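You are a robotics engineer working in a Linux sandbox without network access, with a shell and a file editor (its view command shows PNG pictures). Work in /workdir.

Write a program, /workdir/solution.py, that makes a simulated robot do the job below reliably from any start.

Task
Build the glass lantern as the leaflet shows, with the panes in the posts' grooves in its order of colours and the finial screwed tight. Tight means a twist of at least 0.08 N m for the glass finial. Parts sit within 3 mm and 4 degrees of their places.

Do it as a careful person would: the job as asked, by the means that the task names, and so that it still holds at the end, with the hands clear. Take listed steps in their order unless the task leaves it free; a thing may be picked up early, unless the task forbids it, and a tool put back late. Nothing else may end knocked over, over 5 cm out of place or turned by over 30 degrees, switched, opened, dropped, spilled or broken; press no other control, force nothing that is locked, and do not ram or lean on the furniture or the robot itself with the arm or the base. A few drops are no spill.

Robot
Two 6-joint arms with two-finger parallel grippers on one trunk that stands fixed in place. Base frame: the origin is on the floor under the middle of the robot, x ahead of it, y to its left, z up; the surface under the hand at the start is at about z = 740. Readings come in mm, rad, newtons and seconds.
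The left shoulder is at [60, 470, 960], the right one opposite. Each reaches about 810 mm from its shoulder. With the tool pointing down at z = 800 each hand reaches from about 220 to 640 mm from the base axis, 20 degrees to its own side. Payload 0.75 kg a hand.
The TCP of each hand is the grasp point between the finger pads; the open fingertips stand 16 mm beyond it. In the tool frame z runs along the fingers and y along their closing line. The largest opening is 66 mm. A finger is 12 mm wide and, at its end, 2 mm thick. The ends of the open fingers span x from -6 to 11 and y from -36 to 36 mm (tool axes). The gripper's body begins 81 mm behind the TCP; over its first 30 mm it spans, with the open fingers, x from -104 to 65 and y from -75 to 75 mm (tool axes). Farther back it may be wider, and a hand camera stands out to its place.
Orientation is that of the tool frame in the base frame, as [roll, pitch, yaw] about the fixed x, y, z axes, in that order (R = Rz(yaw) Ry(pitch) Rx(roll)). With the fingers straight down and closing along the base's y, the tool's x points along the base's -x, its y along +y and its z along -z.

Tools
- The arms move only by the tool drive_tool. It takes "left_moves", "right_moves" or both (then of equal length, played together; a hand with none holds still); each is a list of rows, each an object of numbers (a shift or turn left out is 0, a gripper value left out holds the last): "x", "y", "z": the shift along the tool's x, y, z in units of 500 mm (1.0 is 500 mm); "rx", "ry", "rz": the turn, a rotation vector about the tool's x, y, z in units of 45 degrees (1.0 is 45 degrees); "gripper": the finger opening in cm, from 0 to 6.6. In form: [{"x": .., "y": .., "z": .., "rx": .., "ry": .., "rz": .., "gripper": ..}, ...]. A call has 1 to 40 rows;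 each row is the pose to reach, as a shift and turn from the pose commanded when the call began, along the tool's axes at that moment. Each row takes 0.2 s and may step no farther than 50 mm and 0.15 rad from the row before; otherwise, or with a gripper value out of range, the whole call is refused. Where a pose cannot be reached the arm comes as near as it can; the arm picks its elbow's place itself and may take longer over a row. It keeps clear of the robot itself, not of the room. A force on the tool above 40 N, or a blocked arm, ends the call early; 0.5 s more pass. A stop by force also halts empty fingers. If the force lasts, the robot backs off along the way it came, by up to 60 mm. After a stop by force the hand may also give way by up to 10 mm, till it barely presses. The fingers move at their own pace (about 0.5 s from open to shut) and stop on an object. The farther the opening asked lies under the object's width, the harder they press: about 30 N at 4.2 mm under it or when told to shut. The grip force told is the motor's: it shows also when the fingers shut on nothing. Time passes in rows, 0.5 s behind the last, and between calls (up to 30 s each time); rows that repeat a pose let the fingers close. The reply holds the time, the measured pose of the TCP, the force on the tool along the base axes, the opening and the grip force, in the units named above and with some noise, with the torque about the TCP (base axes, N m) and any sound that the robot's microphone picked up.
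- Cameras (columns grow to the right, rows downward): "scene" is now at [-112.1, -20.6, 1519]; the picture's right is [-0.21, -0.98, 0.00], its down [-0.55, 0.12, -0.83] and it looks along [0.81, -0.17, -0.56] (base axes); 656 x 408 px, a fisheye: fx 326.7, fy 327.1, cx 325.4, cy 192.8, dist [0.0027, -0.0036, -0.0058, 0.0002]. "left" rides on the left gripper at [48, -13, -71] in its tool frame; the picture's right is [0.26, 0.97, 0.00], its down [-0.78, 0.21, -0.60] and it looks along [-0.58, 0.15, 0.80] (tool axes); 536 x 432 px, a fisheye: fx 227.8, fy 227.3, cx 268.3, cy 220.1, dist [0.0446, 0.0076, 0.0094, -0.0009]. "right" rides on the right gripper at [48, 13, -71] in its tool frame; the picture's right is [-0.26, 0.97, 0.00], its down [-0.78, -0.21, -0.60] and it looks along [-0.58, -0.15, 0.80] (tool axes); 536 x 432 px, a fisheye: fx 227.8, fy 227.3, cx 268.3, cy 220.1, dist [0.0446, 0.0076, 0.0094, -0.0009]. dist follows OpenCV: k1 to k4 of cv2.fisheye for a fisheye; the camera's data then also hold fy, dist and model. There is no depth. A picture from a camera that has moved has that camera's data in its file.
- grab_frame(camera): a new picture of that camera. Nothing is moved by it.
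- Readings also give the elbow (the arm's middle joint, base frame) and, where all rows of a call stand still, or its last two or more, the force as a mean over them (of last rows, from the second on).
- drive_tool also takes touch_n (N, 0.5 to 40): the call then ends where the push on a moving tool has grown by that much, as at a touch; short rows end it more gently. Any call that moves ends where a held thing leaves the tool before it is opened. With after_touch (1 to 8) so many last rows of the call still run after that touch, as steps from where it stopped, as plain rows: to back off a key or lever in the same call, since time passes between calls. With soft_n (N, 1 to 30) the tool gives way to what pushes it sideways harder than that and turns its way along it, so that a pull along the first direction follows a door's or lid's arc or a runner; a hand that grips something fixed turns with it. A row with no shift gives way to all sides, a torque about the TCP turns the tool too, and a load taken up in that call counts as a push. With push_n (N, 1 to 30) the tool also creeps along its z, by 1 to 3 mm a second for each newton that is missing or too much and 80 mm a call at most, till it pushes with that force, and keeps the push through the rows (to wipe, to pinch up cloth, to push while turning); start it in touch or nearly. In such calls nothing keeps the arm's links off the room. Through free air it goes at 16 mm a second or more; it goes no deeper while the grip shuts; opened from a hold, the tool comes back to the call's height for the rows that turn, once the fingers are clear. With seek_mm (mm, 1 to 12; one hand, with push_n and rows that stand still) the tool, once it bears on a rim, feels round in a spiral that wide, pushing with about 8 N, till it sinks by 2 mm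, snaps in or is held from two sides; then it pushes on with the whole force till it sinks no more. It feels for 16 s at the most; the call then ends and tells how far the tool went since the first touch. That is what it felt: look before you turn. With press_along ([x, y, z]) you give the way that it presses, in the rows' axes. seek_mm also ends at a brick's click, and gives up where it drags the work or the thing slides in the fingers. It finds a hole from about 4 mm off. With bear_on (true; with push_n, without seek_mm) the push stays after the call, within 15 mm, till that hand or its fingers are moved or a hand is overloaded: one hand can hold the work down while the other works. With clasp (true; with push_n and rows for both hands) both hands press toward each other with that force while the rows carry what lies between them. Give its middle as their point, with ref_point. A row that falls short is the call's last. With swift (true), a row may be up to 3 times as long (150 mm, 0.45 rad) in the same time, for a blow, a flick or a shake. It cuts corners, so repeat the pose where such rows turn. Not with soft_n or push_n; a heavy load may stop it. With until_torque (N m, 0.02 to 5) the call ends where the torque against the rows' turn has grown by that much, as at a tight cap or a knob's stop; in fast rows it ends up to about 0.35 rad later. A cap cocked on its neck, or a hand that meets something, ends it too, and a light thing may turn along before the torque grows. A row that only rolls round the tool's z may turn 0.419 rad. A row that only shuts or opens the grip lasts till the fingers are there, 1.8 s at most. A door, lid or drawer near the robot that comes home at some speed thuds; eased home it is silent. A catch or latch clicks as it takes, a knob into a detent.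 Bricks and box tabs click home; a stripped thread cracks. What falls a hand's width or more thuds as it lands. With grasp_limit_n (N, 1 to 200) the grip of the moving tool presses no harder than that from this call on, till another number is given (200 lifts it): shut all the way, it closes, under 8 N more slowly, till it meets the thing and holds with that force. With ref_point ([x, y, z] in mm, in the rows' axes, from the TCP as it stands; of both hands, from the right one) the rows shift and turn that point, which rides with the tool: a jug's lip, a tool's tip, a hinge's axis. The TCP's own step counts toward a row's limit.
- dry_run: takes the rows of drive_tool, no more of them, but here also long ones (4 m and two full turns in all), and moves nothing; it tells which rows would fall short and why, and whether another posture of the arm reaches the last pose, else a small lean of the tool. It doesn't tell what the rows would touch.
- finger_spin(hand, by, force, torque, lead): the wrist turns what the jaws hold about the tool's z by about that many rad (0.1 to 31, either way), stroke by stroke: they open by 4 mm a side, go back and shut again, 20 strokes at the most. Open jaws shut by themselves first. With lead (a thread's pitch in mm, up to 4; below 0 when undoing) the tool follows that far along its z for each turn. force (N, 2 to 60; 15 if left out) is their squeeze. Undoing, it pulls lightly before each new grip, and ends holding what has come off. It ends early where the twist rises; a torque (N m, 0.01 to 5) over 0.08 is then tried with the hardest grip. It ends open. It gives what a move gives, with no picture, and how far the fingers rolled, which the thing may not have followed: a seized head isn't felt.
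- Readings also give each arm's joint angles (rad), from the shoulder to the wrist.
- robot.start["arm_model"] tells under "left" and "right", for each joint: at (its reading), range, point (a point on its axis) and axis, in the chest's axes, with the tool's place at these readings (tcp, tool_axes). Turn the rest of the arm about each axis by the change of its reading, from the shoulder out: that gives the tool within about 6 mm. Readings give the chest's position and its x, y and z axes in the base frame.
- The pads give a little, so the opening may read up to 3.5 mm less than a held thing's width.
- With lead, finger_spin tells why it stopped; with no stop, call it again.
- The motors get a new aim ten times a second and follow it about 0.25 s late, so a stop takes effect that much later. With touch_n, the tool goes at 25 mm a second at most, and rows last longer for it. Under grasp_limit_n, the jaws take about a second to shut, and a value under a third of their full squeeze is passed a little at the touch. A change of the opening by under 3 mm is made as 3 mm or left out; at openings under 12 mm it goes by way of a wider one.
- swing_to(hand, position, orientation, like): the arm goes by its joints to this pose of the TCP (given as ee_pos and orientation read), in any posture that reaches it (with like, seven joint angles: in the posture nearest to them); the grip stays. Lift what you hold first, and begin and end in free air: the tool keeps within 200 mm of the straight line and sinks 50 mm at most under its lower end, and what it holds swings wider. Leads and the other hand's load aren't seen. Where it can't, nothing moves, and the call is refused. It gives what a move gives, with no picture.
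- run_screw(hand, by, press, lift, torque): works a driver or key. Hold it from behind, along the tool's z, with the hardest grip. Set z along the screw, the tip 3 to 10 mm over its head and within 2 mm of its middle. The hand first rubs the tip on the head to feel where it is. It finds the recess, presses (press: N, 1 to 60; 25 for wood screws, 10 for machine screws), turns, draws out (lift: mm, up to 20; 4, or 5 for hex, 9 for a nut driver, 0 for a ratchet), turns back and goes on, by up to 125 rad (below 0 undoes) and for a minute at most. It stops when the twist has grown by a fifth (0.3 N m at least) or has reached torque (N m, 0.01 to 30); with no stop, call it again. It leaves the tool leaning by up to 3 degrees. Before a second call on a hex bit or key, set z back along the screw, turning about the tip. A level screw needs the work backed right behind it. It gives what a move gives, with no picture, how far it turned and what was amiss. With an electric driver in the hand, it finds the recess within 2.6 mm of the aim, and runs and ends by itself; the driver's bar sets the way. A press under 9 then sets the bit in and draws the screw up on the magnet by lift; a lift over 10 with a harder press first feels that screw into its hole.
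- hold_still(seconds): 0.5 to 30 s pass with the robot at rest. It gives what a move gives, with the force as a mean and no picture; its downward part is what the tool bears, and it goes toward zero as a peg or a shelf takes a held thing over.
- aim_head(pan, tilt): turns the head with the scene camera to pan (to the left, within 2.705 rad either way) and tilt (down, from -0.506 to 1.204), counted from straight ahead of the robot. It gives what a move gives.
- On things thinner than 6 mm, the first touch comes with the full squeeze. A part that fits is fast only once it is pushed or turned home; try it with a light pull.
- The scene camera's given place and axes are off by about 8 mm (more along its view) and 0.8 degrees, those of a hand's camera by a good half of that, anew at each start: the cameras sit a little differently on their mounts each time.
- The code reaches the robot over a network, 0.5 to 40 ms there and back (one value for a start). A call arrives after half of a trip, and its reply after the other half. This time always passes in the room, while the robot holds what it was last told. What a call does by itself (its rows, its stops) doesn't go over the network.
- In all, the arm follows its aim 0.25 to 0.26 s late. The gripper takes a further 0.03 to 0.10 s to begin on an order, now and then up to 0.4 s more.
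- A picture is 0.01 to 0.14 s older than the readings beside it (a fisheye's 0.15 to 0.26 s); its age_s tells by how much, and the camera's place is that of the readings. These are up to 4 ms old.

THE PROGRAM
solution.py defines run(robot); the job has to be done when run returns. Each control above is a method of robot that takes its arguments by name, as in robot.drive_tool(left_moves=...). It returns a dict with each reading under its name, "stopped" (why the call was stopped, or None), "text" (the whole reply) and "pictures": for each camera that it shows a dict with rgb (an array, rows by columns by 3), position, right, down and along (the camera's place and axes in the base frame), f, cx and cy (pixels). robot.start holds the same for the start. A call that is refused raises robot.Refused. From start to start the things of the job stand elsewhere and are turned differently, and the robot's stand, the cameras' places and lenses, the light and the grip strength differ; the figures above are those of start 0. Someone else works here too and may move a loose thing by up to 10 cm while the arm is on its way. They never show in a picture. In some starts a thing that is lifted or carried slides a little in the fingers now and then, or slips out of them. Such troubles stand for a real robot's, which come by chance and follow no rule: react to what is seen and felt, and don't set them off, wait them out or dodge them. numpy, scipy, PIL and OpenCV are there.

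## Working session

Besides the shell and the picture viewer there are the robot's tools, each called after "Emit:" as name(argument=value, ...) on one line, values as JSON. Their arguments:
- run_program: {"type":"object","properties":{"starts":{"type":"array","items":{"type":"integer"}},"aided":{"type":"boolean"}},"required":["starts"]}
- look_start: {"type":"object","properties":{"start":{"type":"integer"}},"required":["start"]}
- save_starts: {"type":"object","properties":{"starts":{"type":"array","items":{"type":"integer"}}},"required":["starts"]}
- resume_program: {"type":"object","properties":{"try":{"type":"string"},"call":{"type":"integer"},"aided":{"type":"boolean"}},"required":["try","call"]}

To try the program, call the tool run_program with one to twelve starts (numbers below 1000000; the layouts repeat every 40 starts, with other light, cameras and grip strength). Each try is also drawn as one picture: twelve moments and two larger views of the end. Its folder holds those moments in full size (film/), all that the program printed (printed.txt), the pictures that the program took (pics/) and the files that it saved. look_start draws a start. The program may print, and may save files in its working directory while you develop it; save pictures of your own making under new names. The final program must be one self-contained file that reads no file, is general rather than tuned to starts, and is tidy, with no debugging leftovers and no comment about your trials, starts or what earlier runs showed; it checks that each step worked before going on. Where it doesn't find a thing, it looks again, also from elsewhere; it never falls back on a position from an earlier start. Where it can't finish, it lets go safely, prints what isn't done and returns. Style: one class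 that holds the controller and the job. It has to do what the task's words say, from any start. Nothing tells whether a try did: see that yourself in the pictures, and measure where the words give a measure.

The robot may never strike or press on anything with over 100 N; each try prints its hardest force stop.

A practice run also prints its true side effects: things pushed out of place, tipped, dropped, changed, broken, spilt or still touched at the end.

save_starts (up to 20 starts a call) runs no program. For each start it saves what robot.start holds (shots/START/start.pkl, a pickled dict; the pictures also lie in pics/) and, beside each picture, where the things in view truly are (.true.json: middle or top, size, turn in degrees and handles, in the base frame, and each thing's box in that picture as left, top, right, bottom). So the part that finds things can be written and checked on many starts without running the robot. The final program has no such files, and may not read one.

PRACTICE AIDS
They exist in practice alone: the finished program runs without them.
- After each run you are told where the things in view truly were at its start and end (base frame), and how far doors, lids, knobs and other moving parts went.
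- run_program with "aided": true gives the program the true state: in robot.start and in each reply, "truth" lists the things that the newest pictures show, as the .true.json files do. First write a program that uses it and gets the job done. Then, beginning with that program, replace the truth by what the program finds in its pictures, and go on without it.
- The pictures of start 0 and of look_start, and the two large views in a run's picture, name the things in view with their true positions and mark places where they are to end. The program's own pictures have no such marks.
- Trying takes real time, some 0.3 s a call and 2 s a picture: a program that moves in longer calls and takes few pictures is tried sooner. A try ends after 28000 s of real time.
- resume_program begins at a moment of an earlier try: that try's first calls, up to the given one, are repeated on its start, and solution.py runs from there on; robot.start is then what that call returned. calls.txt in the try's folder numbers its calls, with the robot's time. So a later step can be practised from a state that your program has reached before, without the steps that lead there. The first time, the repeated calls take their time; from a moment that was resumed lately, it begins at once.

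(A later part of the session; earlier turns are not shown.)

```bash
cd /workdir; sed -n 880,1320p solution.py
```

```text
        return self.pose(f"{hand} tool")

    def send(self, hand, commands, grip=None, **options):
        """Plays commanded joint angles as rows.  Tells if they ended at a touch that was waited for."""
        back = inv(forward(hand, self.aim[hand])[0])
        rows = []
        for q in commands:
            step = untwist(back @ forward(hand, q)[0]) / np.repeat((500, np.pi / 4), 3)
            rows.append(dict(zip(("x", "y", "z", "rx", "ry", "rz"), step.tolist())))
            if grip is not None:
                rows[-1]["gripper"] = float(grip) / 10
        stop = self.play(hand, rows, commands[-1], **options)
        if stop and not ("touch_n" in options and "left the tool" not in stop):
            raise Setback(stop)
        return bool(stop)

    def play(self, hand, rows, end, **options):
        stop = self.take(self.robot.drive_tool(**{f"{hand}_moves": rows}, **options))["stopped"]
        self.aim[hand] = self.joints[hand] if stop else end
        return stop

    def roll(self, hand, angle, step, **options):
        """Turns the wrist alone toward an angle, counted clockwise from above.  Tells if a twist stopped it."""
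        sign = -SIDE[hand]
        turn = np.clip(angle - sign * self.aim[hand][5], -36 * step, 36 * step)
        turns = np.r_[np.linspace(0, turn, 2 + int(abs(turn) / step))[1:], turn, turn]
        rows = [{"rz": float(t / (np.pi / 4))} for t in turns]
        stop = self.play(hand, rows, self.aim[hand] + sign * turn * np.eye(6)[5], **options)
        if stop and "torque" not in stop:
            raise Setback(stop)
        return bool(stop)

    def drive(self, hand, path, grip=None, free=True, pace=40.0, **options):
        """Follows true joint angles, leading each joint by as much as it sticks.  Tells if no touch ended that."""
        offset = self.nodes[f"{hand} arm"].offset
        at = before = self.joints[hand]
        commands = [self.aim[hand]]
        for q in path:
            change = q - offset - at
            goal = np.where(np.abs(change) > 0.0008, q - offset - SAG + STICK * np.sign(change), commands[-1])
            at = np.where(np.abs(change) > 0.0008, q - offset, at)
            last, count = commands[-1], 1
            while True:
                tools = [forward(hand, last + (goal - last) * i / count)[0] for i in range(count + 1)]
                steps = np.array([untwist(inv(a) @ b) for a, b in zip(tools, tools[1:])])
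                need = max(np.linalg.norm(steps[:, :3], axis=1).max() / pace, np.linalg.norm(steps[:, 3:], axis=1).max() / 0.135)
                if need <= 1:
                    break
                count = max(count + 1, int(count * need))
            commands += [last + (goal - last) * (i + 1) / count for i in range(count)]
        commands = commands[1:] + commands[-1:]
        for start in range(0, len(commands), 40):
            if self.send(hand, commands[start:start + 40], grip, **options):
                return False
        if free:
            gain = np.clip(0.45 + 5 * np.abs(at - before).max(), 0, 1)
            self.aim[hand] = commands[-1] + gain * (self.joints[hand] - at)
        return True

    def line(self, hand, start, end, step=20.0):
        """Joint angles along a straight line between two tool poses."""
        shift = untwist(inv(start) @ end)
        count = int(max(np.linalg.norm(shift[:3]) / step, np.linalg.norm(shift[3:]) / 0.1)) + 1
        return [self.angles(hand, start @ twist(shift * (i + 1) / count)) for i in range(count)]

    def pushing(self, hand, tool, point, force):
        """The pose to aim at for the soft arm to push with this force at this point while the tool stays."""
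        q = self.angles(hand, tool)
        _, points, axes = forward(hand, q)
        return self.tool_at(hand, q + np.cross(axes, point - points) @ force / STIFFNESS)

    def slide(self, hand, end, step=20.0, **options):
        self.drive(hand, self.line(hand, self.tool(hand), end, step), **options)

    def grip(self, hand, opening, **options):
        self.send(hand, [self.aim[hand]] * 3, opening, **options)
        return self.opening[hand]

    def room(self, hand, without=()):
        """The parts that an arm must keep off, and the one that it holds."""
        held = self.family(f"{hand} tool")[1:]
        names = self.parts(list(without) + held)
        cloud = np.concatenate([np.zeros((1, 3))] + [carry(self.pose(n), self.nodes[n].shape.cloud) for n in names])
        load = [placed(body, self.between(f"{hand} tool", n)) for n in self.parts() if n in held
                for body in self.nodes[n].shape.solids]
        return SimpleNamespace(cloud=cloud, load=load)

    def clearance(self, hand, q, cloud, bodies):
        """Least distance of bodies on the tool, and of the arm itself, from points and from the table."""
        tool, points, _ = forward(hand, q)
        shoulder = self.pose(f"{hand} shoulder")
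        tool, points = shoulder @ tool, carry(shoulder, points)
        near, least = carry(inv(tool), cloud), 60.0
        for body in bodies:
            within = near[((near > body.corners.min(0) - least) & (near < body.corners.max(0) + least)).all(1)]
            if len(within):
                least = min(least, (within @ body.faces[:, :3].T + body.faces[:, 3]).max(1).min())
            least = min(least, (body.corners @ tool[2, :3]).min() + tool[2, 3] - TABLE + 4)
        for a, b in ((points[2], points[3]), (points[3], tool[:3, 3] - 120 * tool[:3, 2])):
            t = np.clip((cloud - a) @ (b - a) / ((b - a) @ (b - a)), 0, 1)
            least = min(least, np.linalg.norm(cloud - a - t[:, None] * (b - a), axis=1).min() - 55, b[2] - TABLE - 55)
        return least

    def travel(self, hand, end, grip=None):
        """Goes to a tool pose through free air: straight in the joints, or else over the top."""
        room, start = self.room(hand), self.angles(hand)
        low, high = np.array([JOINT_LOW, JOINT_HIGH]) + self.nodes[f"{hand} arm"].offset
        goal = np.clip(self.angles(hand, end), low, high)
        bodies = gripper_solids(hand, self.opening[hand]) + room.load
        needed = min(20, *(self.clearance(hand, q, room.cloud, bodies) - 3 for q in (start, goal)))

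        def raised(q, height):
            return np.clip(self.angles(hand, upright(z=height) @ self.tool_at(hand, q)), low, high)

        def drawn_in(q, share):
            return q + share * (self.angles(hand, self.parking(hand)) - q) * (0, 1, 1, 0, 0, 0)

        routes = [[]] + [[raised(start, h), raised(goal, h)] for h in (30, 60, 100, 150)]
        routes += [[raised(start, h), drawn_in(raised(start, h), 0.7), drawn_in(raised(goal, h), 0.7), raised(goal, h)]
                   for h in (60, 150)]
        best, best_gap = None, -np.inf
        for route in routes:
            stops = [start, *route, goal]
            gap = min(self.clearance(hand, a + (b - a) * t, room.cloud, bodies) for a, b in zip(stops, stops[1:])
                      for t in np.linspace(0, 1, 3 + int(np.abs(b - a).max() / 0.05)))
            if gap > best_gap:
                best, best_gap = stops, gap
            if gap >= needed:
                break
        if best_gap < min(needed, 5):
            raise Setback("there is no free way for the arm")
        self.drive(hand, best[1:], grip)

    def rise_clear(self, hand):
        """Draws the hand straight up until it is free."""
        room = self.room(hand)
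        bodies = gripper_solids(hand, self.opening[hand]) + room.load
        for height in range(20, 160, 15):
            end = upright(z=height) @ self.tool(hand)
            if self.clearance(hand, self.angles(hand, end), room.cloud, bodies) > 12:
                break
        self.slide(hand, end, 6)

    def parking(self, hand):
        return upright(260, 470 * SIDE[hand], 1050, -0.87 * SIDE[hand]) @ leaning(0.7)

    def park(self, hand):
        self.travel(hand, self.parking(hand))

    def unfold(self):
        """Takes both arms aside, out of the head's sight."""
        for hand in SIDE:
            self.aim[hand] = self.joints[hand] - SAG
            self.drive(hand, [self.angles(hand, self.parking(hand))], OPEN)
        self.take(self.robot.aim_head(pan=0.0, tilt=0.87))

    # ------------------------------------------------------------------ planning

    def ease(self, hand, tools, rise=0.0):
        """How far within the joints' ranges each tool pose is, also if raised.  Half a unit is plenty."""
        back = inv(self.pose(f"{hand} shoulder"))
        q = np.array([inverse(hand, back @ upright(z=z) @ tools) for z in {0.0, rise}]) - self.nodes[f"{hand} arm"].offset
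        ease = (np.minimum(q - JOINT_LOW, JOINT_HIGH - q) * (3, 4, 0.82, 3, 1.5, 3)).min((0, -1))
        clear = ((tools[..., 0, :] @ BULK.T > BODY_FRONT) | (tools[..., 2, :] @ BULK.T > BODY_TOP)).all(-1)
        return np.where(is_poised(tools) & clear, np.minimum(ease, 0.55), -1)

    def options(self, name):
        """The grasps that suit a part as it lies.  For a fallen one the hand should lean little, now and when it is raised."""
        kind = self.nodes[name].kind
        if not self.is_fallen(name):
            return self.grasps[kind]
        every = self.grasps[f"fallen {kind}"]
        poses = every.poses[is_poised(self.pose(name) @ every.poses)]
        cost = np.square((self.pose(name) @ poses)[:, 2, :2]) @ (0.4, 2) + 0.3 * np.square(np.minimum(poses[:, 2, 2], 0) + 1)
        return SimpleNamespace(poses=poses, cost=cost, width=every.width, opening=every.opening)

    def rate_grasps(self, hand, name, seats, rise, options=None):
        """How good each grasp is for taking a part from where it is to each of the seats; -1 if out of reach."""
        options = options or self.options(name)
        return worth(np.minimum(self.ease(hand, self.pose(name) @ options.poses, 35),
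                                self.ease(hand, seats[..., None, :, :] @ options.poses, rise)), options)

    def plan(self, name, seats, rise, finish=None, base=None, bonus=0.0, options=None, without=(), hands=tuple(SIDE)):
        """The best hand, grasp and seat (on the base) with room for the gripper at both ends; None if there is none."""
        options, places = options or self.options(name), self.pose(base) @ seats
        if not len(seats) * len(options.poses):
            return None
        scores = np.array([self.rate_grasps(hand, name, places, rise, options) for hand in hands])
        turns = Rotation.from_matrix(places[:, :3, :3] @ self.pose(name)[:3, :3].T).magnitude()
        merit = np.where(scores > -1, scores + (bonus - 0.01 * turns)[:, None], -np.inf)
        cloud = self.room("left", [*without, *([] if self.is_fallen(name) else self.family(name))]).cloud

        def has_room(hand, tool):
            return self.clearance(hand, self.angles(hand, tool), cloud, gripper_solids(hand, options.opening)) > 4

        for _ in range(400):
            i, j, k = np.unravel_index(merit.argmax(), merit.shape)
            hand, grasp = hands[i], options.poses[k]
            if merit[i, j, k] == -np.inf:
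                break
            if not has_room(hand, self.pose(name) @ grasp):
                merit[i, :, k] = -np.inf
            elif has_room(hand, places[j] @ grasp):
                return SimpleNamespace(name=name, hand=hand, grasp=grasp, options=options, seat=seats[j],
                                       finish=finish, score=scores[i, j, k], merit=merit[i, j, k])
            merit[i, j, k] = -np.inf
        return None

    def gap(self, name, places, other, poses):
        """How far apart two parts would be in these poses, taken as boxes."""
        def beyond(m, own, far):
            return (np.abs(m[..., :3, 3]) - own.half - np.abs(m[..., :3, :3]) @ far.half).max(-1)

        own, far = self.nodes[name].shape, self.nodes[other].shape
        m = inv(places @ own.middle) @ poses @ far.middle
        return np.maximum(beyond(m, own, far), beyond(inv(m), far, own))

    def gaps(self, name, places, others):
        return np.min([self.gap(name, places, n, self.pose(n)) for n in others], 0)

    def on_table(self, name, places):
        model = self.nodes[name].shape
        corners = carry(places @ model.middle, grid(*np.outer(model.half, (-1, 1))))
        return (corners[..., 0] > np.polyval(self.front, corners[..., 1])).all(1)

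    def rate_sites(self):
        """Places for the plinth, the present one first, and what speaks against each for posts and finial."""
        x, y, yaw = grid(np.arange(290, 420, 12), np.arange(-120, 80, 12), np.arange(9) * QUARTER / 9).T
        sites = upright(x, y, TABLE, yaw)
        sites = np.r_[[self.pose("plinth")], sites[self.on_table("plinth", sites) & (self.gaps("plinth", sites, ["post stand"]) > 18)]]
        posts = [loss(self.rate_grasps("left", name, sites[:, None] @ POST_SEATS, 35).max(-1)) for name in POSTS]
        total = 0.5 * np.min([sum(posts[i][:, k] for i, k in enumerate(order)) for order in permutations(range(4))], 0)
        screwing = {hand: loss(self.ease(hand, sites @ upright(z=205) @ leaning(0), 30)) for hand in SIDE}
        total += 3 * np.minimum(*screwing.values()) + 0.4 * screwing["left" if self.pose("finial")[1, 3] > 0 else "right"]
        total[1:] += 0.06 * 3 ** self.moves["plinth"]
        total[1:] += 0.08 * sum(self.gaps("plinth", sites[1:], [n]) < 15 for n in LOOSE if self.nodes[n].parent is None)
        return sites, total

    def rate_stand_places(self):
        """Places for the pane stand, the present one first, and what speaks against each for the parts behind it.

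        It is moved mainly along its length, so that a push on its end can take it back."""
        stand, home = self.pose("pane stand"), self.pose("stand's home")

        def hindrance(name):
            plan = self.plan(name, self.pose(name)[None], 35, without=PANES if name == "finial" else ())
            return 2 * min(plan.score + 0.1 if plan else -0.9, 0) ** 2

        behind = [n for n in SMALL if self.nodes[n].parent is None and self.pose(n)[0, 3] > home[0, 3]
                  and self.gaps("pane stand", stand, [n]) < 120 and hindrance(n) > 0.02]
        towards = np.sign((inv(home) @ (SHOULDER[0], -SHOULDER[1], TABLE, 1))[:2])
        length, across, turn = grid((0, 60, 100, 140, 180), (-33, -17, 0, 17, 33), (-0.28, 0, 0.28)).T
        places = home @ upright(yaw=turn) @ upright(length * towards[0], across * towards[1])
        places = np.r_[[stand], places[self.on_table("pane stand", places) & (self.gaps("pane stand", places, ["post stand"]) > 15)]]
        total = np.linalg.norm((places - stand)[:, :2, ::3] * (0.3, 0.0004), axis=1).sum(1)
        total[1:] += 0.08 * 3 ** self.moves["pane stand"]
        for i, place in enumerate(places):
            with self.imagine("pane stand", place):
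                total[i] += sum(map(hindrance, behind))
        return places, total

    def choose_layout(self):
        """Where the pane stand and the plinth should be for the arms to reach all that they need."""
        (sites, by_site), (places, by_place), options = self.rate_sites(), self.rate_stand_places(), self.grasps["pane"]
        slots = np.array([self.nodes[self.pane(colour)].pose for colour in AROUND])
        fitting = self.ease("right", sites[:, None, None] @ PANE_SEATS[:, None] @ options.poses, 125).reshape(len(sites), 4, 2, -1)
        site_free = self.gaps("plinth", sites, ["pane stand"]) > 12
        totals = by_place[:, None] + by_site
        for total, place in zip(totals, places):
            taking = self.ease("right", place @ slots[:, None] @ options.poses, 35)
            panes = [loss(worth(np.minimum(ease, fitting), options).max((2, 3))) for ease in taking]
            total += np.min([sum(panes[i][:, (i + k) % 4] for i in range(4)) for k in range(4)], 0)
            back = place @ upright((inv(place) @ self.pose("stand's home"))[0, 3])
            gaps = np.minimum(*(self.gap("plinth", sites, "pane stand", m) for m in (place, back)))
            place_free = self.gaps("pane stand", place, ["plinth"]) > 8
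            total += 0.002 * np.maximum(50 - gaps, 0) + 99 * ~(site_free | place_free)
            total += 99 * (gaps < np.where(np.arange(len(sites)), 18, 8))
        i, k = np.unravel_index(totals.argmin(), totals.shape)
        return places[i], sites[k]

    def plan_lay_out(self):
        """The next move that sets the table up for building, if any."""
        stand = self.pose("pane stand")
        if not self.moves["pane stand"]:
            self.nodes["stand's home"].pose = stand
        goal, site = self.nodes["stand's goal"].pose, self.nodes["site"].pose = self.choose_layout()
        pull, move = not np.allclose(goal, stand), not np.allclose(site, self.pose("plinth"))
        plans = []
        for name in LOOSE:
            if self.nodes[name].parent is None and (
                    self.gaps("plinth", site, [name]) < (45 if name == "finial" else 15 if move else 0)
                    or pull and self.gaps("pane stand", goal, [name]) < 25):
                plans.append(self.plan_aside(name))
        if move and self.gaps("plinth", site, ["pane stand"]) > 12:
            plans.append(self.plan("plinth", site @ QUARTERS, 30, self.set_down))
        if pull and self.gaps("pane stand", goal, ["plinth"]) > 8:
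            slots = [self.nodes[n].pose for n in PANES]
            edges = np.array([m @ upright(yaw=np.pi * ((m[0, 3] > 0) == (m[0, 0] > 0))) for m in slots])
            plans.append(self.plan("pane stand", goal[None], 35, self.drag, options=held_at(self.grasps["pulling"], edges)))
        if not (move or pull) and (plan := self.plan_loose("finial")) and plan.finish == self.set_down and plan.score > 0.25:
            plans.append(plan)
        return next(filter(None, plans), None)

    def plan_return(self):
        """A push that takes the pane stand back to where it stood, if it is far from there."""
        way = untwist(self.between("pane stand", "stand's home"))
        if not 0 < self.moves["pane stand"] < 6 or np.hypot(*way[:2]) < 42 or abs(way[0]) < 15:
            return None
        end = upright(yaw=np.pi * (way[0] < 0)) @ upright(-108)
        place = self.pose("pane stand") @ upright(way[0], np.clip(way[1], *np.multiply((-0.12, 0.12), abs(way[0]))))
        return self.plan("pane stand", place[None], 35, self.drag, options=held_at(self.grasps["pushing"], end[None]))

    def free_places(self, name, tilt, step, headings):
        """New places on the table for a part with this tilt, and a bonus for the room round each."""
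        node = self.nodes[name]
        x, y, yaw = grid(np.arange(280, 510, step), np.arange(-400, 401, step), np.arange(headings) * 2 * np.pi / headings).T
        places = upright(x, y, 0, yaw) @ resting(node.shape, 0, tilt)
        gaps = np.minimum(self.gaps(name, places, [*self.parts([name]), *PLACES]), self.gaps(name, places, ["site"]) - 45)
        new = np.all([np.linalg.norm((places - m)[:, :2, 3], axis=1) > 30 for m in (self.pose(name), *node.visited)], 0)
        free = self.on_table(name, upright(-15) @ places) & (gaps > 20) & new
        return places[free], 0.003 * np.minimum(gaps[free], 50)

    def plan_relay(self, name, places, bonus, onward):
        """Sets a part down at the best of these places from where there is an onward plan."""
        for _ in range(60):
            if not (plan := self.plan(name, places, 30, self.set_down, bonus=bonus)):
                break
            with self.imagine(name, plan.seat):
                if onward():
                    return plan
            others = np.abs(places - plan.seat)[:, :, 2:].max((1, 2)) > 1e-6
            places, bonus = places[others], bonus[others]
        return None

    def plan_aside(self, name, least=-9.0):
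        """Takes a loose part to a new, free place from where a hand can go on with it, with at least this score."""
        (places, bonus), taking = self.free_places(name, 0, 25, 4), self.grasps[name]
        fitting, use, users = self.grasps["screwing"] if name == "finial" else taking, -1, []
        for hand in SIDE:
            there = self.ease(hand, self.pose("site") @ SEATS[name][:, None] @ fitting.poses, 30).max(0)
            direct = worth(np.minimum(self.ease(hand, places[:, None] @ fitting.poses, 35), there), fitting)
            relayed = worth(np.minimum(self.ease(hand, places[:, None] @ taking.poses, 35), there.max()), taking)
            use = np.maximum(use, np.maximum(direct.max(1), relayed.max(1) - 0.4))
            users += [hand] * bool(there.max() > 0.03)
        good = (use > least) & bool(users)
        return (self.plan_relay(name, places[good], (use + bonus)[good], lambda: self.plan(name, self.pose(name)[None], 35, hands=users))
                or self.plan_lay(name, places[good]))

    def plan_lay(self, name, goals, options=None):
        """Lays a fallen part on its side, turned so that a hand can stand it up at one of the goals from there."""
        if not (self.is_fallen(name) and len(goals)):
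            return None
        model, (places, bonus) = self.nodes[name].shape, self.free_places(name, QUARTER, 40, 12)
        with self.imagine(name, resting(model, 0, QUARTER)):
            raising = options or self.options(name)
        use = [np.minimum(self.ease(hand, places[:, None] @ raising.poses, 35),
                          self.ease(hand, goals[:, None] @ raising.poses, 35).max(0)) for hand in SIDE]
        bonus += worth(np.max(use, 0), raising).max(1)
        x, y, z = self.pose(name)[2, :3]
        rolls = self.random.integers(12, size=len(places)) if z < -0.85 else np.rint(np.arctan2(y, -x) * 6 / np.pi)
        return self.plan_relay(name, places @ upright(yaw=rolls * np.pi / 6), bonus, lambda: self.plan(name, goals, 35, options=options))

    def plan_loose(self, name):
        """Fits the tea light, the roof or the finial, by way of a better place if need be."""
        finish, options = (self.start_thread, self.grasps["screwing"]) if name == "finial" else (self.insert, None)
        plan = self.plan(name, SEATS[name], 30, finish, "plinth", options=options)
        score = plan.score if plan else -1
        return (self.plan_aside(name, score + 0.12) if score < 0.2 else None) or plan

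    def socket(self, post):
        return np.linalg.norm(POST_SEATS[:, :2, 3] - self.nodes[post].pose[:2, 3], axis=1).argmin()

    def is_fitted(self, post):
        return post in self.seated and abs(wrap(heading(self.nodes[post].pose) - self.socket(post) * QUARTER)) < 0.7

    def plan_post(self):
        """The post to move next: the hardest one of the best pairing of posts and sockets.

        A post may first be set in the wrong way round, to be taken anew.  One that bars the others changes its socket."""
        taken = {self.socket(n): n for n in POSTS if n in self.seated}
        waiting = tuple(n for n in POSTS if n not in self.seated)
        for name in waiting:
            if self.nodes[name].parent != "post stand":
                free = (np.delete(POST_SEATS, list(taken), 0)[:, None] @ QUARTERS).reshape(-1, 4, 4)
                options = self.grasps["raising" if self.is_fallen(name) else "post"]
                return (self.plan(name, free, 35, self.insert, "plinth", options=options)
                        or self.plan_lay(name, self.pose("plinth") @ free, options))

        @cache
        def plan_for(name, k, without=()):
            seats, bonus = POST_SEATS[k] @ QUARTERS, np.array([0, -0.5, -0.65, -0.5])
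            if taken.get(k) == name:
                bonus[np.einsum("kij,ij->k", seats, self.nodes[name].pose).argmax()] = -np.inf
            return self.plan(name, seats, 35, self.insert, "plinth", bonus, without=without)

        def cost(name, k):
            if taken.get(k) == name and self.is_fitted(name):
                return 0
            plan = plan_for(name, k, waiting)
            return 0.01 + loss(plan.merit) + 0.25 * self.is_fitted(name) + 0.2 * self.moves[name, k] if plan else 9

        pairings = sorted(permutations(range(4)), key=lambda order: sum(map(cost, POSTS, order)))
        for movers, order in product((waiting, taken.values()), pairings):
            pairs = [(n, k) for n, k in zip(POSTS, order) if n in movers and taken.get(k, n) == n and cost(n, k)]
            for pair in sorted(pairs, key=lambda pair: -cost(*pair)):
                if plan := plan_for(*pair):
                    return plan
        return None

    def pane(self, colour):
        return next(name for name in PANES if self.nodes[name].colour == colour)

    def plan_pane(self):
        """The next pane in the leaflet's order.  The first one's side is chosen to suit them all."""
        def plan_for(colour, turn):
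            seats = PANE_SEATS.reshape(4, 2, 4, 4)[(AROUND.index(colour) + turn) % 4]
            return self.plan(self.pane(colour), seats, 125, self.glaze, "plinth")

        def total(turn):
            return sum(loss(plan.score) if plan else 9 for plan in (plan_for(c, turn) for c in AROUND))

        if not self.seated & set(PANES):
            self.turn = min(range(4), key=total)
        return plan_for(next(c for c in FITTING if self.pane(c) not in self.seated), self.turn)

    def next_plan(self):
        """What to take next and what to do with it, in the leaflet's order; None if it is out of reach."""
        if all(self.nodes[n].parent == "post stand" for n in POSTS) and (plan := self.plan_lay_out()):
            return plan
        self.nodes["site"].pose = self.pose("plinth")
        if "tea light" not in self.seated:
            return self.plan_loose("tea light")
        if not all(map(self.is_fitted, POSTS)):
            return self.plan_post()
        if not self.seated >= set(PANES):
            return self.plan_pane()
        if self.nodes["finial"].parent == "roof":
            return self.plan("finial", self.pose("finial")[None], 30, self.tighten, options=self.grasps["screwing"])
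        finial = self.plan_loose("finial")
        if finial and finial.finish == self.set_down:
            return finial
```

```bash
cd /workdir; sed -n 1320,1830p solution.py
```

```text
            return finial
        return self.plan_loose("roof") if "roof" not in self.seated else self.plan_return() or finial

    # ------------------------------------------------------------------ finding

    def survey(self):
        """Finds the table's edge and all parts, and tells the panes' colours and the posts' grooves."""
        views = [self.picture("scene")]
        self.read_front(views[0])
        for name in LARGE:
            self.locate(name, views)
            self.match(views[0], self.family(name), 1.0)
        views += [self.look(hand) for hand in SIDE]
        views.append(self.inspect("right", "pane stand", 0.0))
        self.read_colours(views)
        views += [self.inspect("left", "post stand", side) for side in (-0.7, 0.7)]
        for name in POSTS:
            self.read_grooves(views[-2:], name)
        for name in SMALL:
            self.locate(name, views)

    def peer(self, hand, point, towards):
        """Looks down at a point on the table, roughly along a heading."""
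        yaw, tilt, distance = grid(towards + np.linspace(-0.4, 0.4, 5), (0.3, 0.5, 0.7), (140, 180, 220)).T
        tools = upright(*point, TABLE + 100, yaw) @ leaning(tilt) @ upright(z=-distance)
        merit = self.ease(hand, tools) - 0.002 * distance - 0.3 * np.abs(yaw - towards) - 0.1 * tilt
        self.call_in(hand)
        self.travel(hand, tools[np.where(tools[:, 2, 3] > TABLE + 200, merit, -np.inf).argmax()])
        return self.look(hand, *[n for n in SMALL if self.nodes[n].found and self.nodes[n].parent is None])

    def look_round(self, x, y, sides):
        """Looks down at a point with the nearer hand, from this far round to each side."""
        hand = "left" if y > 0 else "right"
        return [self.peer(hand, (x, y), np.arctan2(y - SIDE[hand] * SHOULDER[1], x - SHOULDER[0]) + side) for side in sides]

    def inspect(self, hand, name, side):
        """Looks at a stand from above its front, and from this far round to the side."""
        stand = self.pose(name)
        view = self.peer(hand, stand[:2, 3], wrap(heading(stand) - QUARTER, np.pi) + side)
        return self.confirm(view, name)

    def locate(self, name, views, near=None):
        """Searches for a part in these pictures, then in more from all over the table, till the find is beyond doubt.

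        Near the place where it was lost it may also lie toppled or on another part, which takes a close look to tell."""
        node, peered = self.nodes[name], []
        spots = [near] * node.found + [(640, -170), (600, -320), (380, -200), (600, 200), (380, 200)]
        rests = RESTS.get(node.kind, ()) if node.found else ()
        while True:
            finds = [pose for rest in rests for pose in self.search(name, views, *rest, near)]
            finds += self.search(name, views) if name in LARGE + SMALL else []
            likeness = [self.likeness(name, views, pose) for pose in finds]
            pose, likeness = finds[np.argmax(likeness)], max(likeness)
            spot = (pose @ node.shape.middle)[:2, 3]
            close = any(np.linalg.norm(spot - other) < 40 for other in peered)
            if likeness > (1.2 if name in LARGE else 1.33) and (close or not rests) or not spots:
                break
            peered.append(spot if likeness > 1.1 and not close else spots.pop(0))
            views += self.look_round(*peered[-1], (-0.6, 0.6) if rests else (0,))
        if likeness < 1.1:
            raise Setback(f"the {name} cannot be found")
        self.reset(name, None, pose, (0, 0, 0.2, 0.001, 0.001, 0))
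        self.cov[node.slot, node.slot] += self.drift(name, 12, 0.06)
        node.notches = np.zeros(4)
        for member in self.family(name):
            self.nodes[member].found = True

    def read_front(self, view):
        """The table's front edge as a line x(y): the middle one of the lines through its steps from dark to bright."""
        xs, ys = np.arange(170, 370, 2.0), np.arange(-400, 401, 40.0)
        at = pixels(view, project(view, carry(inv(view.pose), grid(xs, ys, (TABLE,)))))
        tone = view.rgb[at].mean(1).reshape(len(xs), -1)
        edge = xs[2:-2][(tone[4:] - tone[:-4]).argmax(0)]
        slope = np.median((edge[10:] - edge[:-10]) / (ys[10:] - ys[:-10]))
        self.front = (slope, np.median(edge - slope * ys))

    def read_colours(self, views):
        votes = np.zeros((4, 4))
        for view, (i, name) in product(views, enumerate(PANES)):
            pose = inv(view.pose) @ self.pose(name)
            at = pixels(view, project(view, carry(pose, self.marks(view, [name], pose).paint["glass"])))
            votes[i] += [view.colours[colour][at].sum() for colour in AROUND]
        best = max(permutations(range(4)), key=lambda order: votes[range(4), order].sum())
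        for name, k in zip(PANES, best):
            self.nodes[name].colour = AROUND[k]

    def read_grooves(self, views, name):
        """Turns a post's model so that its grooves lie where the top has shown notches so far.  Tells if it had to."""
        node = self.nodes[name]
        kept, notches = node.pose, node.notches
        for view in views:
            best, pose = 0, None
            for quarter in QUARTERS:
                node.pose = kept @ quarter
                prior = inv(view.pose) @ self.pose(name)
                marks = self.marks(view, [name], prior)
                fit = self.fit(view, marks, prior, self.doubt(view.camera, name))
                if fit and len(marks.points) * (fit.quality - 0.4) > best:
                    best, pose = len(marks.points) * (fit.quality - 0.4), prior @ twist(fit.shift) @ inv(quarter)
            if pose is None or hidden(view.pose[:3, 3], carry(view.pose @ pose, square(9, 9, POST_LENGTH)), view.robot, 0).any():
                continue
            spots = np.r_[square(5.5, 5.5, POST_LENGTH)[None], carry(QUARTERS, square(0.7, 1, POST_LENGTH, 6.5))]
            tones = np.log(view.rgb[pixels(view, project(view, carry(pose, spots)))] + 10)
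            notches += np.linalg.norm(tones[1:] - np.median(tones[0], axis=0), axis=2).mean(1) ** 0.5
        turn = (notches + np.roll(notches, -1)).argmax()
        node.pose, node.notches = kept @ QUARTERS[turn], np.roll(notches, -turn)
        return turn > 0

    def confirm(self, view, *names):
        """Makes sure that a picture has shown these parts."""
        for name in names:
            if not view.seen[name]:
                self.doubtful[name] = self.pose(name)[:2, 3], [view]
                raise Setback(f"the {name} is not seen where it should be")
        return view

    def find(self, hand, *names):
        """Measures parts with the hand's camera."""
        return self.confirm(self.look(hand, *names), *names)

    def review(self):
        """Looks the table over afresh, with both arms aside, and searches for what is not where it was."""
        loose = [n for n in self.parts() if self.nodes[n].parent is None]
        views = [self.look(camera, *loose) for camera in ("scene", *SIDE)]
        for name in self.parts():
            seen, doubtful = [view.seen.get(name) for view in views], name in self.doubtful
            near, more = self.doubtful.pop(name, (self.pose(name)[:2, 3], []))
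            if name in loose:
                lost = doubtful or self.is_fallen(name) or seen.count(True) < seen.count(False)
            else:
                standing = name in self.seated or self.nodes[name].parent in TOOLS
                lost = doubtful and not standing and self.likeness(name, views, self.pose(name)) < 1.2
            if lost:
                self.locate(name, views + more, near)

    # ------------------------------------------------------------------ handling

    def is_parked(self, hand):
        return np.linalg.norm((self.tool(hand) - self.parking(hand))[:3, 3]) < 80

    def call_in(self, hand):
        """Makes way for a hand."""
        for other in SIDE:
            if other != hand and not self.is_parked(other):
                self.park(other)

    def take_hold(self, plan):
        """Brings the fingers to a part as planned, by sight, and closes them on it."""
        hand, name, options = plan.hand, plan.name, plan.options

        def goal(height):
            return upright(z=height) @ self.pose(name) @ plan.grasp

        self.call_in(hand)
        self.travel(hand, goal(35) @ upright(z=-50), options.opening)
        view = self.find(hand, name)
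        if name in POSTS and not self.is_fallen(name) and self.read_grooves([view], name):
            raise Setback(f"the grooves of {name} face another way")
        self.slide(hand, goal(32), 10)
        self.find(hand, name)
        self.slide(hand, goal(0), 10)
        for _ in range(3):
            self.find(hand, name)
            if np.abs((self.tool(hand) - goal(0))[:3, 3]).max() < 1.5:
                break
            self.slide(hand, goal(0))
        if np.abs((self.tool(hand) - goal(0))[:3, 3]).max() > 8:
            raise Setback(f"the hand does not get to the {name}")
        if options.width:
            self.clasp(hand, name, options.width)

    def clasp(self, hand, name, width):
        self.grip(hand, 0)
        if not width - 4 < self.opening[hand] < width + 2:
            raise Setback(f"the fingers did not close on the {name}")

    def lift(self, plan):
        """Lifts the part between the fingers clear, unless it is in the air already."""
        hand, name, node = plan.hand, plan.name, self.nodes[plan.name]
        if not self.held:
            height = 125 if name in PANES and node.parent != "pane stand" else 35
            if node.parent != "plinth":
                node.origin = node.parent, node.pose
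            self.held = plan
            self.seated.discard(name)
            self.attach(name, f"{hand} tool")
            self.slacken(name, 1.0)
            self.slide(hand, upright(z=height) @ self.tool(hand), 5)
            self.check_hold(hand, name, 1.5)

    def check_hold(self, hand, name, play):
        """Measures a part in the hand, where it may have slid by about so much."""
        self.slacken(name, play)
        self.find(hand, name)

    def steer(self, hand, name, poses, step=1.5, forces=None, **options):
        """Moves the held part through these poses, pushing at its foot with a force at each."""
        tools = [pose @ self.between(name, f"{hand} tool") for pose in poses]
        if forces is not None:
            tools = [self.pushing(hand, tool, pose[:3, 3], force) for tool, pose, force in zip(tools, poses, forces)]
        tools.insert(0, self.tool(hand))
        return self.drive(hand, [q for a, b in zip(tools, tools[1:]) for q in self.line(hand, a, b, step)], **options)

    def bring(self, hand, name, pose):
        self.travel(hand, pose @ self.between(name, f"{hand} tool"))
        self.check_hold(hand, name, 0.7)

    def release(self, plan, parent):
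        """Lets go of a part that stands on the table or the parent, and draws the hand away."""
        self.attach(plan.name, parent)
        self.held = None
        self.grip(plan.hand, plan.options.opening)
        self.loosen(plan.name, (1, 1, 1.5, 0.02, 0.02, 0.02))
        self.slide(plan.hand, upright(z=35) @ self.tool(plan.hand), 6)

    def ground(self, name):
        """Takes in that a part rests on the table."""
        x, y, yaw = *self.pose(name)[:2, 3], heading(self.pose(name))
        self.observe(None, name, upright(x, y, TABLE, yaw), (1e3, 1e3, 0.2, 0.001, 0.001, 1e3))

    def set_down(self, plan):
        """Carries a part to another place on the table."""
        hand, name = plan.hand, plan.name
        self.lift(plan)
        self.bring(hand, name, upright(z=25) @ plan.seat)
        self.steer(hand, name, [upright(z=4) @ plan.seat], 10)
        self.steer(hand, name, [upright(z=-3) @ plan.seat], free=False)
        self.release(plan, None)
        self.moves[name] += 1
        self.nodes[name].visited.append(plan.seat)
        if self.is_fallen(name):
            self.recover()
        else:
            self.ground(name)
            self.find(hand, name)

    def put_back(self):
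        """Returns the part in the hand, if any, to where it came from."""
        if plan := self.held:
            parent, pose = self.nodes[plan.name].origin
            self.travel(plan.hand, upright(z=30) @ self.pose(parent) @ pose @ self.between(plan.name, f"{plan.hand} tool"))
            self.look(plan.hand, plan.name)
            self.steer(plan.hand, plan.name, [self.pose(parent) @ pose], 3, free=False, touch_n=8)
            self.release(plan, parent)

    def drag(self, plan):
        """Slides the pane stand over the table: pulled by a pane, or pushed with the fingertips."""
        hand, name = plan.hand, plan.name
        if not self.moves[name]:
            self.nodes["stand's home"].pose = self.pose(name)
        self.moves[name] += 1
        self.attach(name, f"{hand} tool")
        try:
            if not self.steer(hand, name, [plan.seat], 4, free=False, touch_n=25):
                raise Setback("the pane stand does not slide")
        finally:
            self.attach(name, None)
            self.loosen(name, (5, 5, 5, 0.03, 0.03, 0.08))
            self.ground(name)
        self.grip(hand, plan.options.opening)
        self.slide(hand, upright(z=15) @ self.tool(hand) @ upright(z=-50), 8)
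        self.find(hand, name)

    def watch(self, hand, name, play):
        """Measures a held part against the lantern, which may have been nudged."""
        self.loosen("plinth", np.multiply(play, (1, 1, 0, 0, 0, 0.01)))
        self.slacken(name, play)
        if name == "roof":
            self.look("left" if hand == "right" else "right", name, *POSTS)
        self.find(hand, name)

    def miss(self, name, seat):
        """How far a part is from its seat in the plinth's frame: shift and turn."""
        return untwist(inv(seat) @ self.between("plinth", name))

    def dock(self, hand, name, seat, fit, corner):
        """Sets the held part in a close fit.  Tells whether it went in.

        It is tipped so that one corner dips first, and that corner is stroked against the wall
        of the fit, a little lower each time, until the rest drops in too."""
        way, down = np.array([np.cos(corner), np.sin(corner), 0]), np.array([0, 0, -1.0])

        def at(aside, dip, share=1.0):
            turn = share * fit.tilt * np.cross((0, 0, 1), way)
            return self.pose("plinth") @ seat @ frame(aside * way + (0, 0, fit.depth + share * fit.tilt * fit.radius - dip), turn)

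        for dip in (-9, -3):
            self.steer(hand, name, [at(fit.off, dip)], 8)
            self.watch(hand, name, 0.1)
        push = fit.push * (self.pose("plinth") @ seat)[:3, :3] @ way
        strokes = [stroke for dip in (1.0, 2.2, 3.4, 4.6) for stroke in ((at(fit.off, dip), 0 * push), (at(fit.on, dip), push))]
        poses, forces = zip(*strokes, (at(fit.on / 2, 6), push + down))
        self.steer(hand, name, poses, 2.0, forces, free=False)
        self.watch(hand, name, 1.0)
        miss = self.miss(name, seat)
        if miss[2] > fit.depth - fit.caught or np.hypot(*miss[:2]) > 5:
            return False
        self.steer(hand, name, [at(0, min(fit.depth, 6), 0), at(0, fit.depth, 0)], 2.0, [0.5 * down, 2.5 * down], free=False)
        return self.miss(name, seat)[2] < 3

    def thread(self, hand, name, seat, side):
        """Feeds the held pane into the grooves of two posts and down.  Tells whether it went in.

        The posts rock in their sockets.  One lower corner goes down between them and finds the first
        groove by a sideways wiggle; that post is pushed out till the other corner can follow."""
        top, half = POST_LENGTH - TENON, PANE_WIDTH / 2
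        posts = [n for n in POSTS if abs((inv(seat) @ self.nodes[n].pose)[1, 3]) < SOCKET]

        def go(*stops, step=1.5, **options):
            """Moves the leading corner through stops (out, aside, dip, lean); tells how far the posts are spread."""
            self.steer(hand, name, [self.pose("plinth") @ seat @ frame((side * out, aside, top - dip), (0, side * lean, 0))
                                    @ upright(-side * half) for out, aside, dip, lean in stops], step, **options)
            self.slacken(name, (0.5, 0.3, 0.5, 0.25, 0.8, 0.25))
            for post in posts:
                self.loosen(post, (0.2, 0.2, 0, 0.015, 0.015, 0.015))
            self.look(hand, name, *posts)
            tops = np.array([(inv(seat) @ self.nodes[n].pose @ upright(z=POST_LENGTH))[0, 3] for n in posts])
            return np.ptp(tops) - 2 * SOCKET

        go((28, 0, -8, 0.2), step=8)
        go((28, 0, 8, 0.2), step=4)
        go((35, 0, 8, 0.2), (36, 3, 8, 0.2), (37, -3, 8, 0.2), (37, 3, 8, 0.2), (38, 0, 8, 0.2), (44, 0, 8, 0.17))
        go((45, 0, 9, 0), (half, 0, 11, 0))
        for reach in (3, 4, 5):
            if go((half, reach, 13, 0), (half, -reach, 15, 0), (half, reach, 17, 0), (half, 0, 20, 0)) < 3.3:
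                break
        if go((half, 0, 65, 0), step=4, touch_n=12) > 6 or self.miss(name, seat)[2] > 65:
            return False
        self.steer(hand, name, self.pose("plinth") @ seat @ upright(z=(7, 0)), 3, [(0, 0, 0), (0, 0, -2.0)], free=False, touch_n=12)
        return self.miss(name, seat)[2] < 15

    def settle(self, plan):
        """Lets go of a part in its seat and checks it there, from farther back if the fingers hide it."""
        hand, name = plan.hand, plan.name
        self.release(plan, "plinth")
        if not self.look(hand, name).seen[name]:
            self.slacken(name, (1, 1, 4, 1, 1, 1))
            self.slide(hand, upright(z=15) @ self.tool(hand) @ upright(z=-45))
            self.find(hand, name)
        miss = self.miss(name, plan.seat)
        if miss[2] > 3 or np.hypot(*miss[:2]) > 4 or np.hypot(*miss[3:5]) > 0.06:
            raise Setback(f"the {name} is not in its seat")
        self.seated.add(name)
        self.reset(name, "plinth", plan.seat, (0.7, 0.7, 0.3, 0.015, 0.015, 0.02))
        if name in POSTS:
            self.moves[name, self.socket(name)] += 1
            if not self.nodes[name].notches.any():
                self.read_grooves(self.look_round(*self.pose(name)[:2, 3], (-0.7, 0, 0.7)), name)

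    def insert(self, plan):
        """Sets the tea light, a post or the roof in its seat."""
        hand, name, seat = plan.hand, plan.name, plan.seat
        fit = FITS["post" if name in POSTS else name]
        self.lift(plan)
        self.bring(hand, name, self.pose("plinth") @ seat @ upright(z=fit.depth + 25))
        corners = np.arange(0.5, 4) * QUARTER
        turns = fit.tilt * np.c_[-np.sin(corners), np.cos(corners), 0 * corners]
        ease = self.ease(hand, self.pose("plinth") @ seat @ frame((0, 0, fit.depth), turns) @ plan.grasp)
        for corner in np.tile(corners[np.argsort(-ease)[:2]], 3):
            if self.dock(hand, name, seat, fit, corner):
                return self.settle(plan)
            self.slide(hand, upright(z=12) @ self.tool(hand), 4)
            self.check_hold(hand, name, 0.7)
        raise Setback(f"the {name} does not go in")

    def glaze(self, plan):
        """Sets a pane between two posts."""
        hand, name, seat = plan.hand, plan.name, plan.seat
        above, sides = seat @ upright(z=POST_LENGTH - TENON + 25), np.array([1, -1])
        self.lift(plan)
        self.bring(hand, name, self.pose("plinth") @ above)
        ease = self.ease(hand, self.pose("plinth") @ seat @ frame((0, 0, 125), np.outer(sides, (0, 0.2, 0))) @ plan.grasp)
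        for side in np.tile(sides[np.argsort(-ease)], 2):
            self.straighten_posts()
            if self.thread(hand, name, seat, side):
                self.straighten_posts()
                return self.settle(plan)
            self.steer(hand, name, [self.pose("plinth") @ above], 6)
        raise Setback(f"the {self.nodes[name].colour} pane does not go in")

    def straighten_posts(self):
        """Takes in that the posts right themselves when let be."""
        for name in POSTS:
            self.reset(name, "plinth", POST_SEATS[self.socket(name)], (0.5, 0.5, 0.2, 0.008, 0.008, 0.02))

    def finial_offset(self, hand):
        """Measures how far the finial is from its home on the roof."""
        self.loosen("roof", (0.5, 0.5, 0.3, 0.003, 0.003, 0.01))
        self.slacken("finial", (0.3, 0.3, 0.7, 0.4, 0.4, 0))
        self.find(hand, "roof", "finial")
        offset = self.between("roof", "finial")[:3, 3] - (0, 0, FINIAL_HOME)
        return offset

    def screw(self, hand, step):
        """Bears lightly on the finial and turns it by one stroke.  Tells if the twist stopped that."""
        tool = self.tool(hand)
        self.slide(hand, self.pushing(hand, tool, tool[:3, 3], (0, 0, -3.0)), free=False)
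        return self.roll(hand, STROKE, step, until_torque=TWIST)

    def start_thread(self, plan):
        """Sets the finial on the stud and turns it, and lets go only when it has taken."""
        hand, name = plan.hand, plan.name

        def lower(height, step, **options):
            self.steer(hand, name, [self.pose("roof") @ upright(z=FINIAL_HOME + height, yaw=heading(self.between("roof", name)))],
                       step, **options)
            return self.finial_offset(hand)

        self.lift(plan)
        self.bring(hand, name, self.pose("plinth") @ plan.seat @ upright(z=35))
        self.roll(hand, -STROKE, 0.4)
        for _ in range(4):
            for height in (28, THREAD + 10, THREAD + 4):
                lower(height, 4)
            if np.hypot(*lower(THREAD - 1, 1, free=False)[:2]) < 2.5:
                self.screw(hand, 0.16)
                offset = self.finial_offset(hand)
                if np.hypot(*offset[:2]) < 2 and offset[2] < THREAD + 0.5:
                    self.attach(name, "roof")
                    self.held = None
                    return self.tighten(plan)
                self.roll(hand, -STROKE, 0.16)
        raise Setback("the finial does not take the thread")

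    def tighten(self, plan):
        """Screws the finial on until the twist stops two strokes running, the second a slow one."""
        hand, name, stops = plan.hand, plan.name, 0
        for _ in range(14):
            self.grip(hand, plan.options.opening)
            self.roll(hand, -STROKE, 0.4)
            for _ in range(2):
                self.finial_offset(hand)
                yaw = heading(self.tool(hand) @ inv(plan.options.poses[0]))
                goal = upright(*self.pose(name)[:3, 3], yaw) @ plan.options.poses[0]
                if np.abs((self.tool(hand) - goal)[:3, 3]).max() < 1.5:
                    break
                self.slide(hand, goal)
            self.clasp(hand, name, plan.options.width)
            stops = stops + 1 if self.screw(hand, 0.04 if stops else 0.16) else 0
            self.loosen("plinth", (0.3, 0.3, 0, 0, 0, 0.04 if stops else 0.003))
            if stops == 2:
                self.release(plan, "roof")
                if self.finial_offset(hand)[2] > 2.5:
                    raise Setback("the finial is stuck above its seat")
                return self.seated.add(name)
        raise Setback("the finial does not get tight")

    # ------------------------------------------------------------------ the job

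    def clear_hands(self):
        """Takes both arms aside, with what they still hold."""
        plan = self.held
        if plan and self.grip(plan.hand, 0) < plan.options.width - 3:
            self.held, self.doubtful[plan.name] = None, (self.pose(plan.name)[:2, 3], [])
            self.reset(plan.name, *self.nodes[plan.name].origin, (2, 2, 0.5, 0.02, 0.02, 0.03))
        for hand in SIDE:
            if not self.is_parked(hand):
                if not (self.held and self.held.hand == hand):
                    self.grip(hand, min(self.opening[hand] + 20, OPEN))
                self.rise_clear(hand)
                self.park(hand)

    def recover(self, anew=False):
        """Finds out where things are after a setback.  To begin anew, a part from the table is first put back."""
        self.clear_hands()
        if anew and self.held and self.nodes[self.held.name].origin[0] is None:
            name = self.held.name
            self.put_back()
            self.clear_hands()
            self.doubtful[name] = self.pose(name)[:2, 3], []
        self.review()

    def step(self):
        """Takes the next part and does with it what is planned."""
        plan = self.held or self.next_plan()
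        if plan is None:
            raise Setback("the next part is out of reach")
        if not self.held:
            self.take_hold(plan)
        plan.finish(plan)

    def persist(self, action):
        """Does something, and tries again after setbacks.  Tells whether it got done."""
        for attempt in range(6):
            try:
                if attempt:
                    self.recover(anew=attempt > 1)
                action()
                return True
            except (Setback, self.robot.Refused) as trouble:
                print(f"Setback: {trouble}")
        return False

    def build(self):
        self.enter_parts()
        going = self.persist(self.unfold) and self.persist(self.survey)
        for _ in range(40):
            if going and "finial" not in self.seated:
                going = self.persist(self.step)
        self.persist(self.put_back)
        self.persist(self.clear_hands)
        missing = [n for n in ("tea light", *POSTS, *PANES, "roof", "finial") if n not in self.seated]
        print("Not done: " + ", ".join(missing) if missing else "The lantern is built.")


def run(robot):
    LanternBuilder(robot).build()
```

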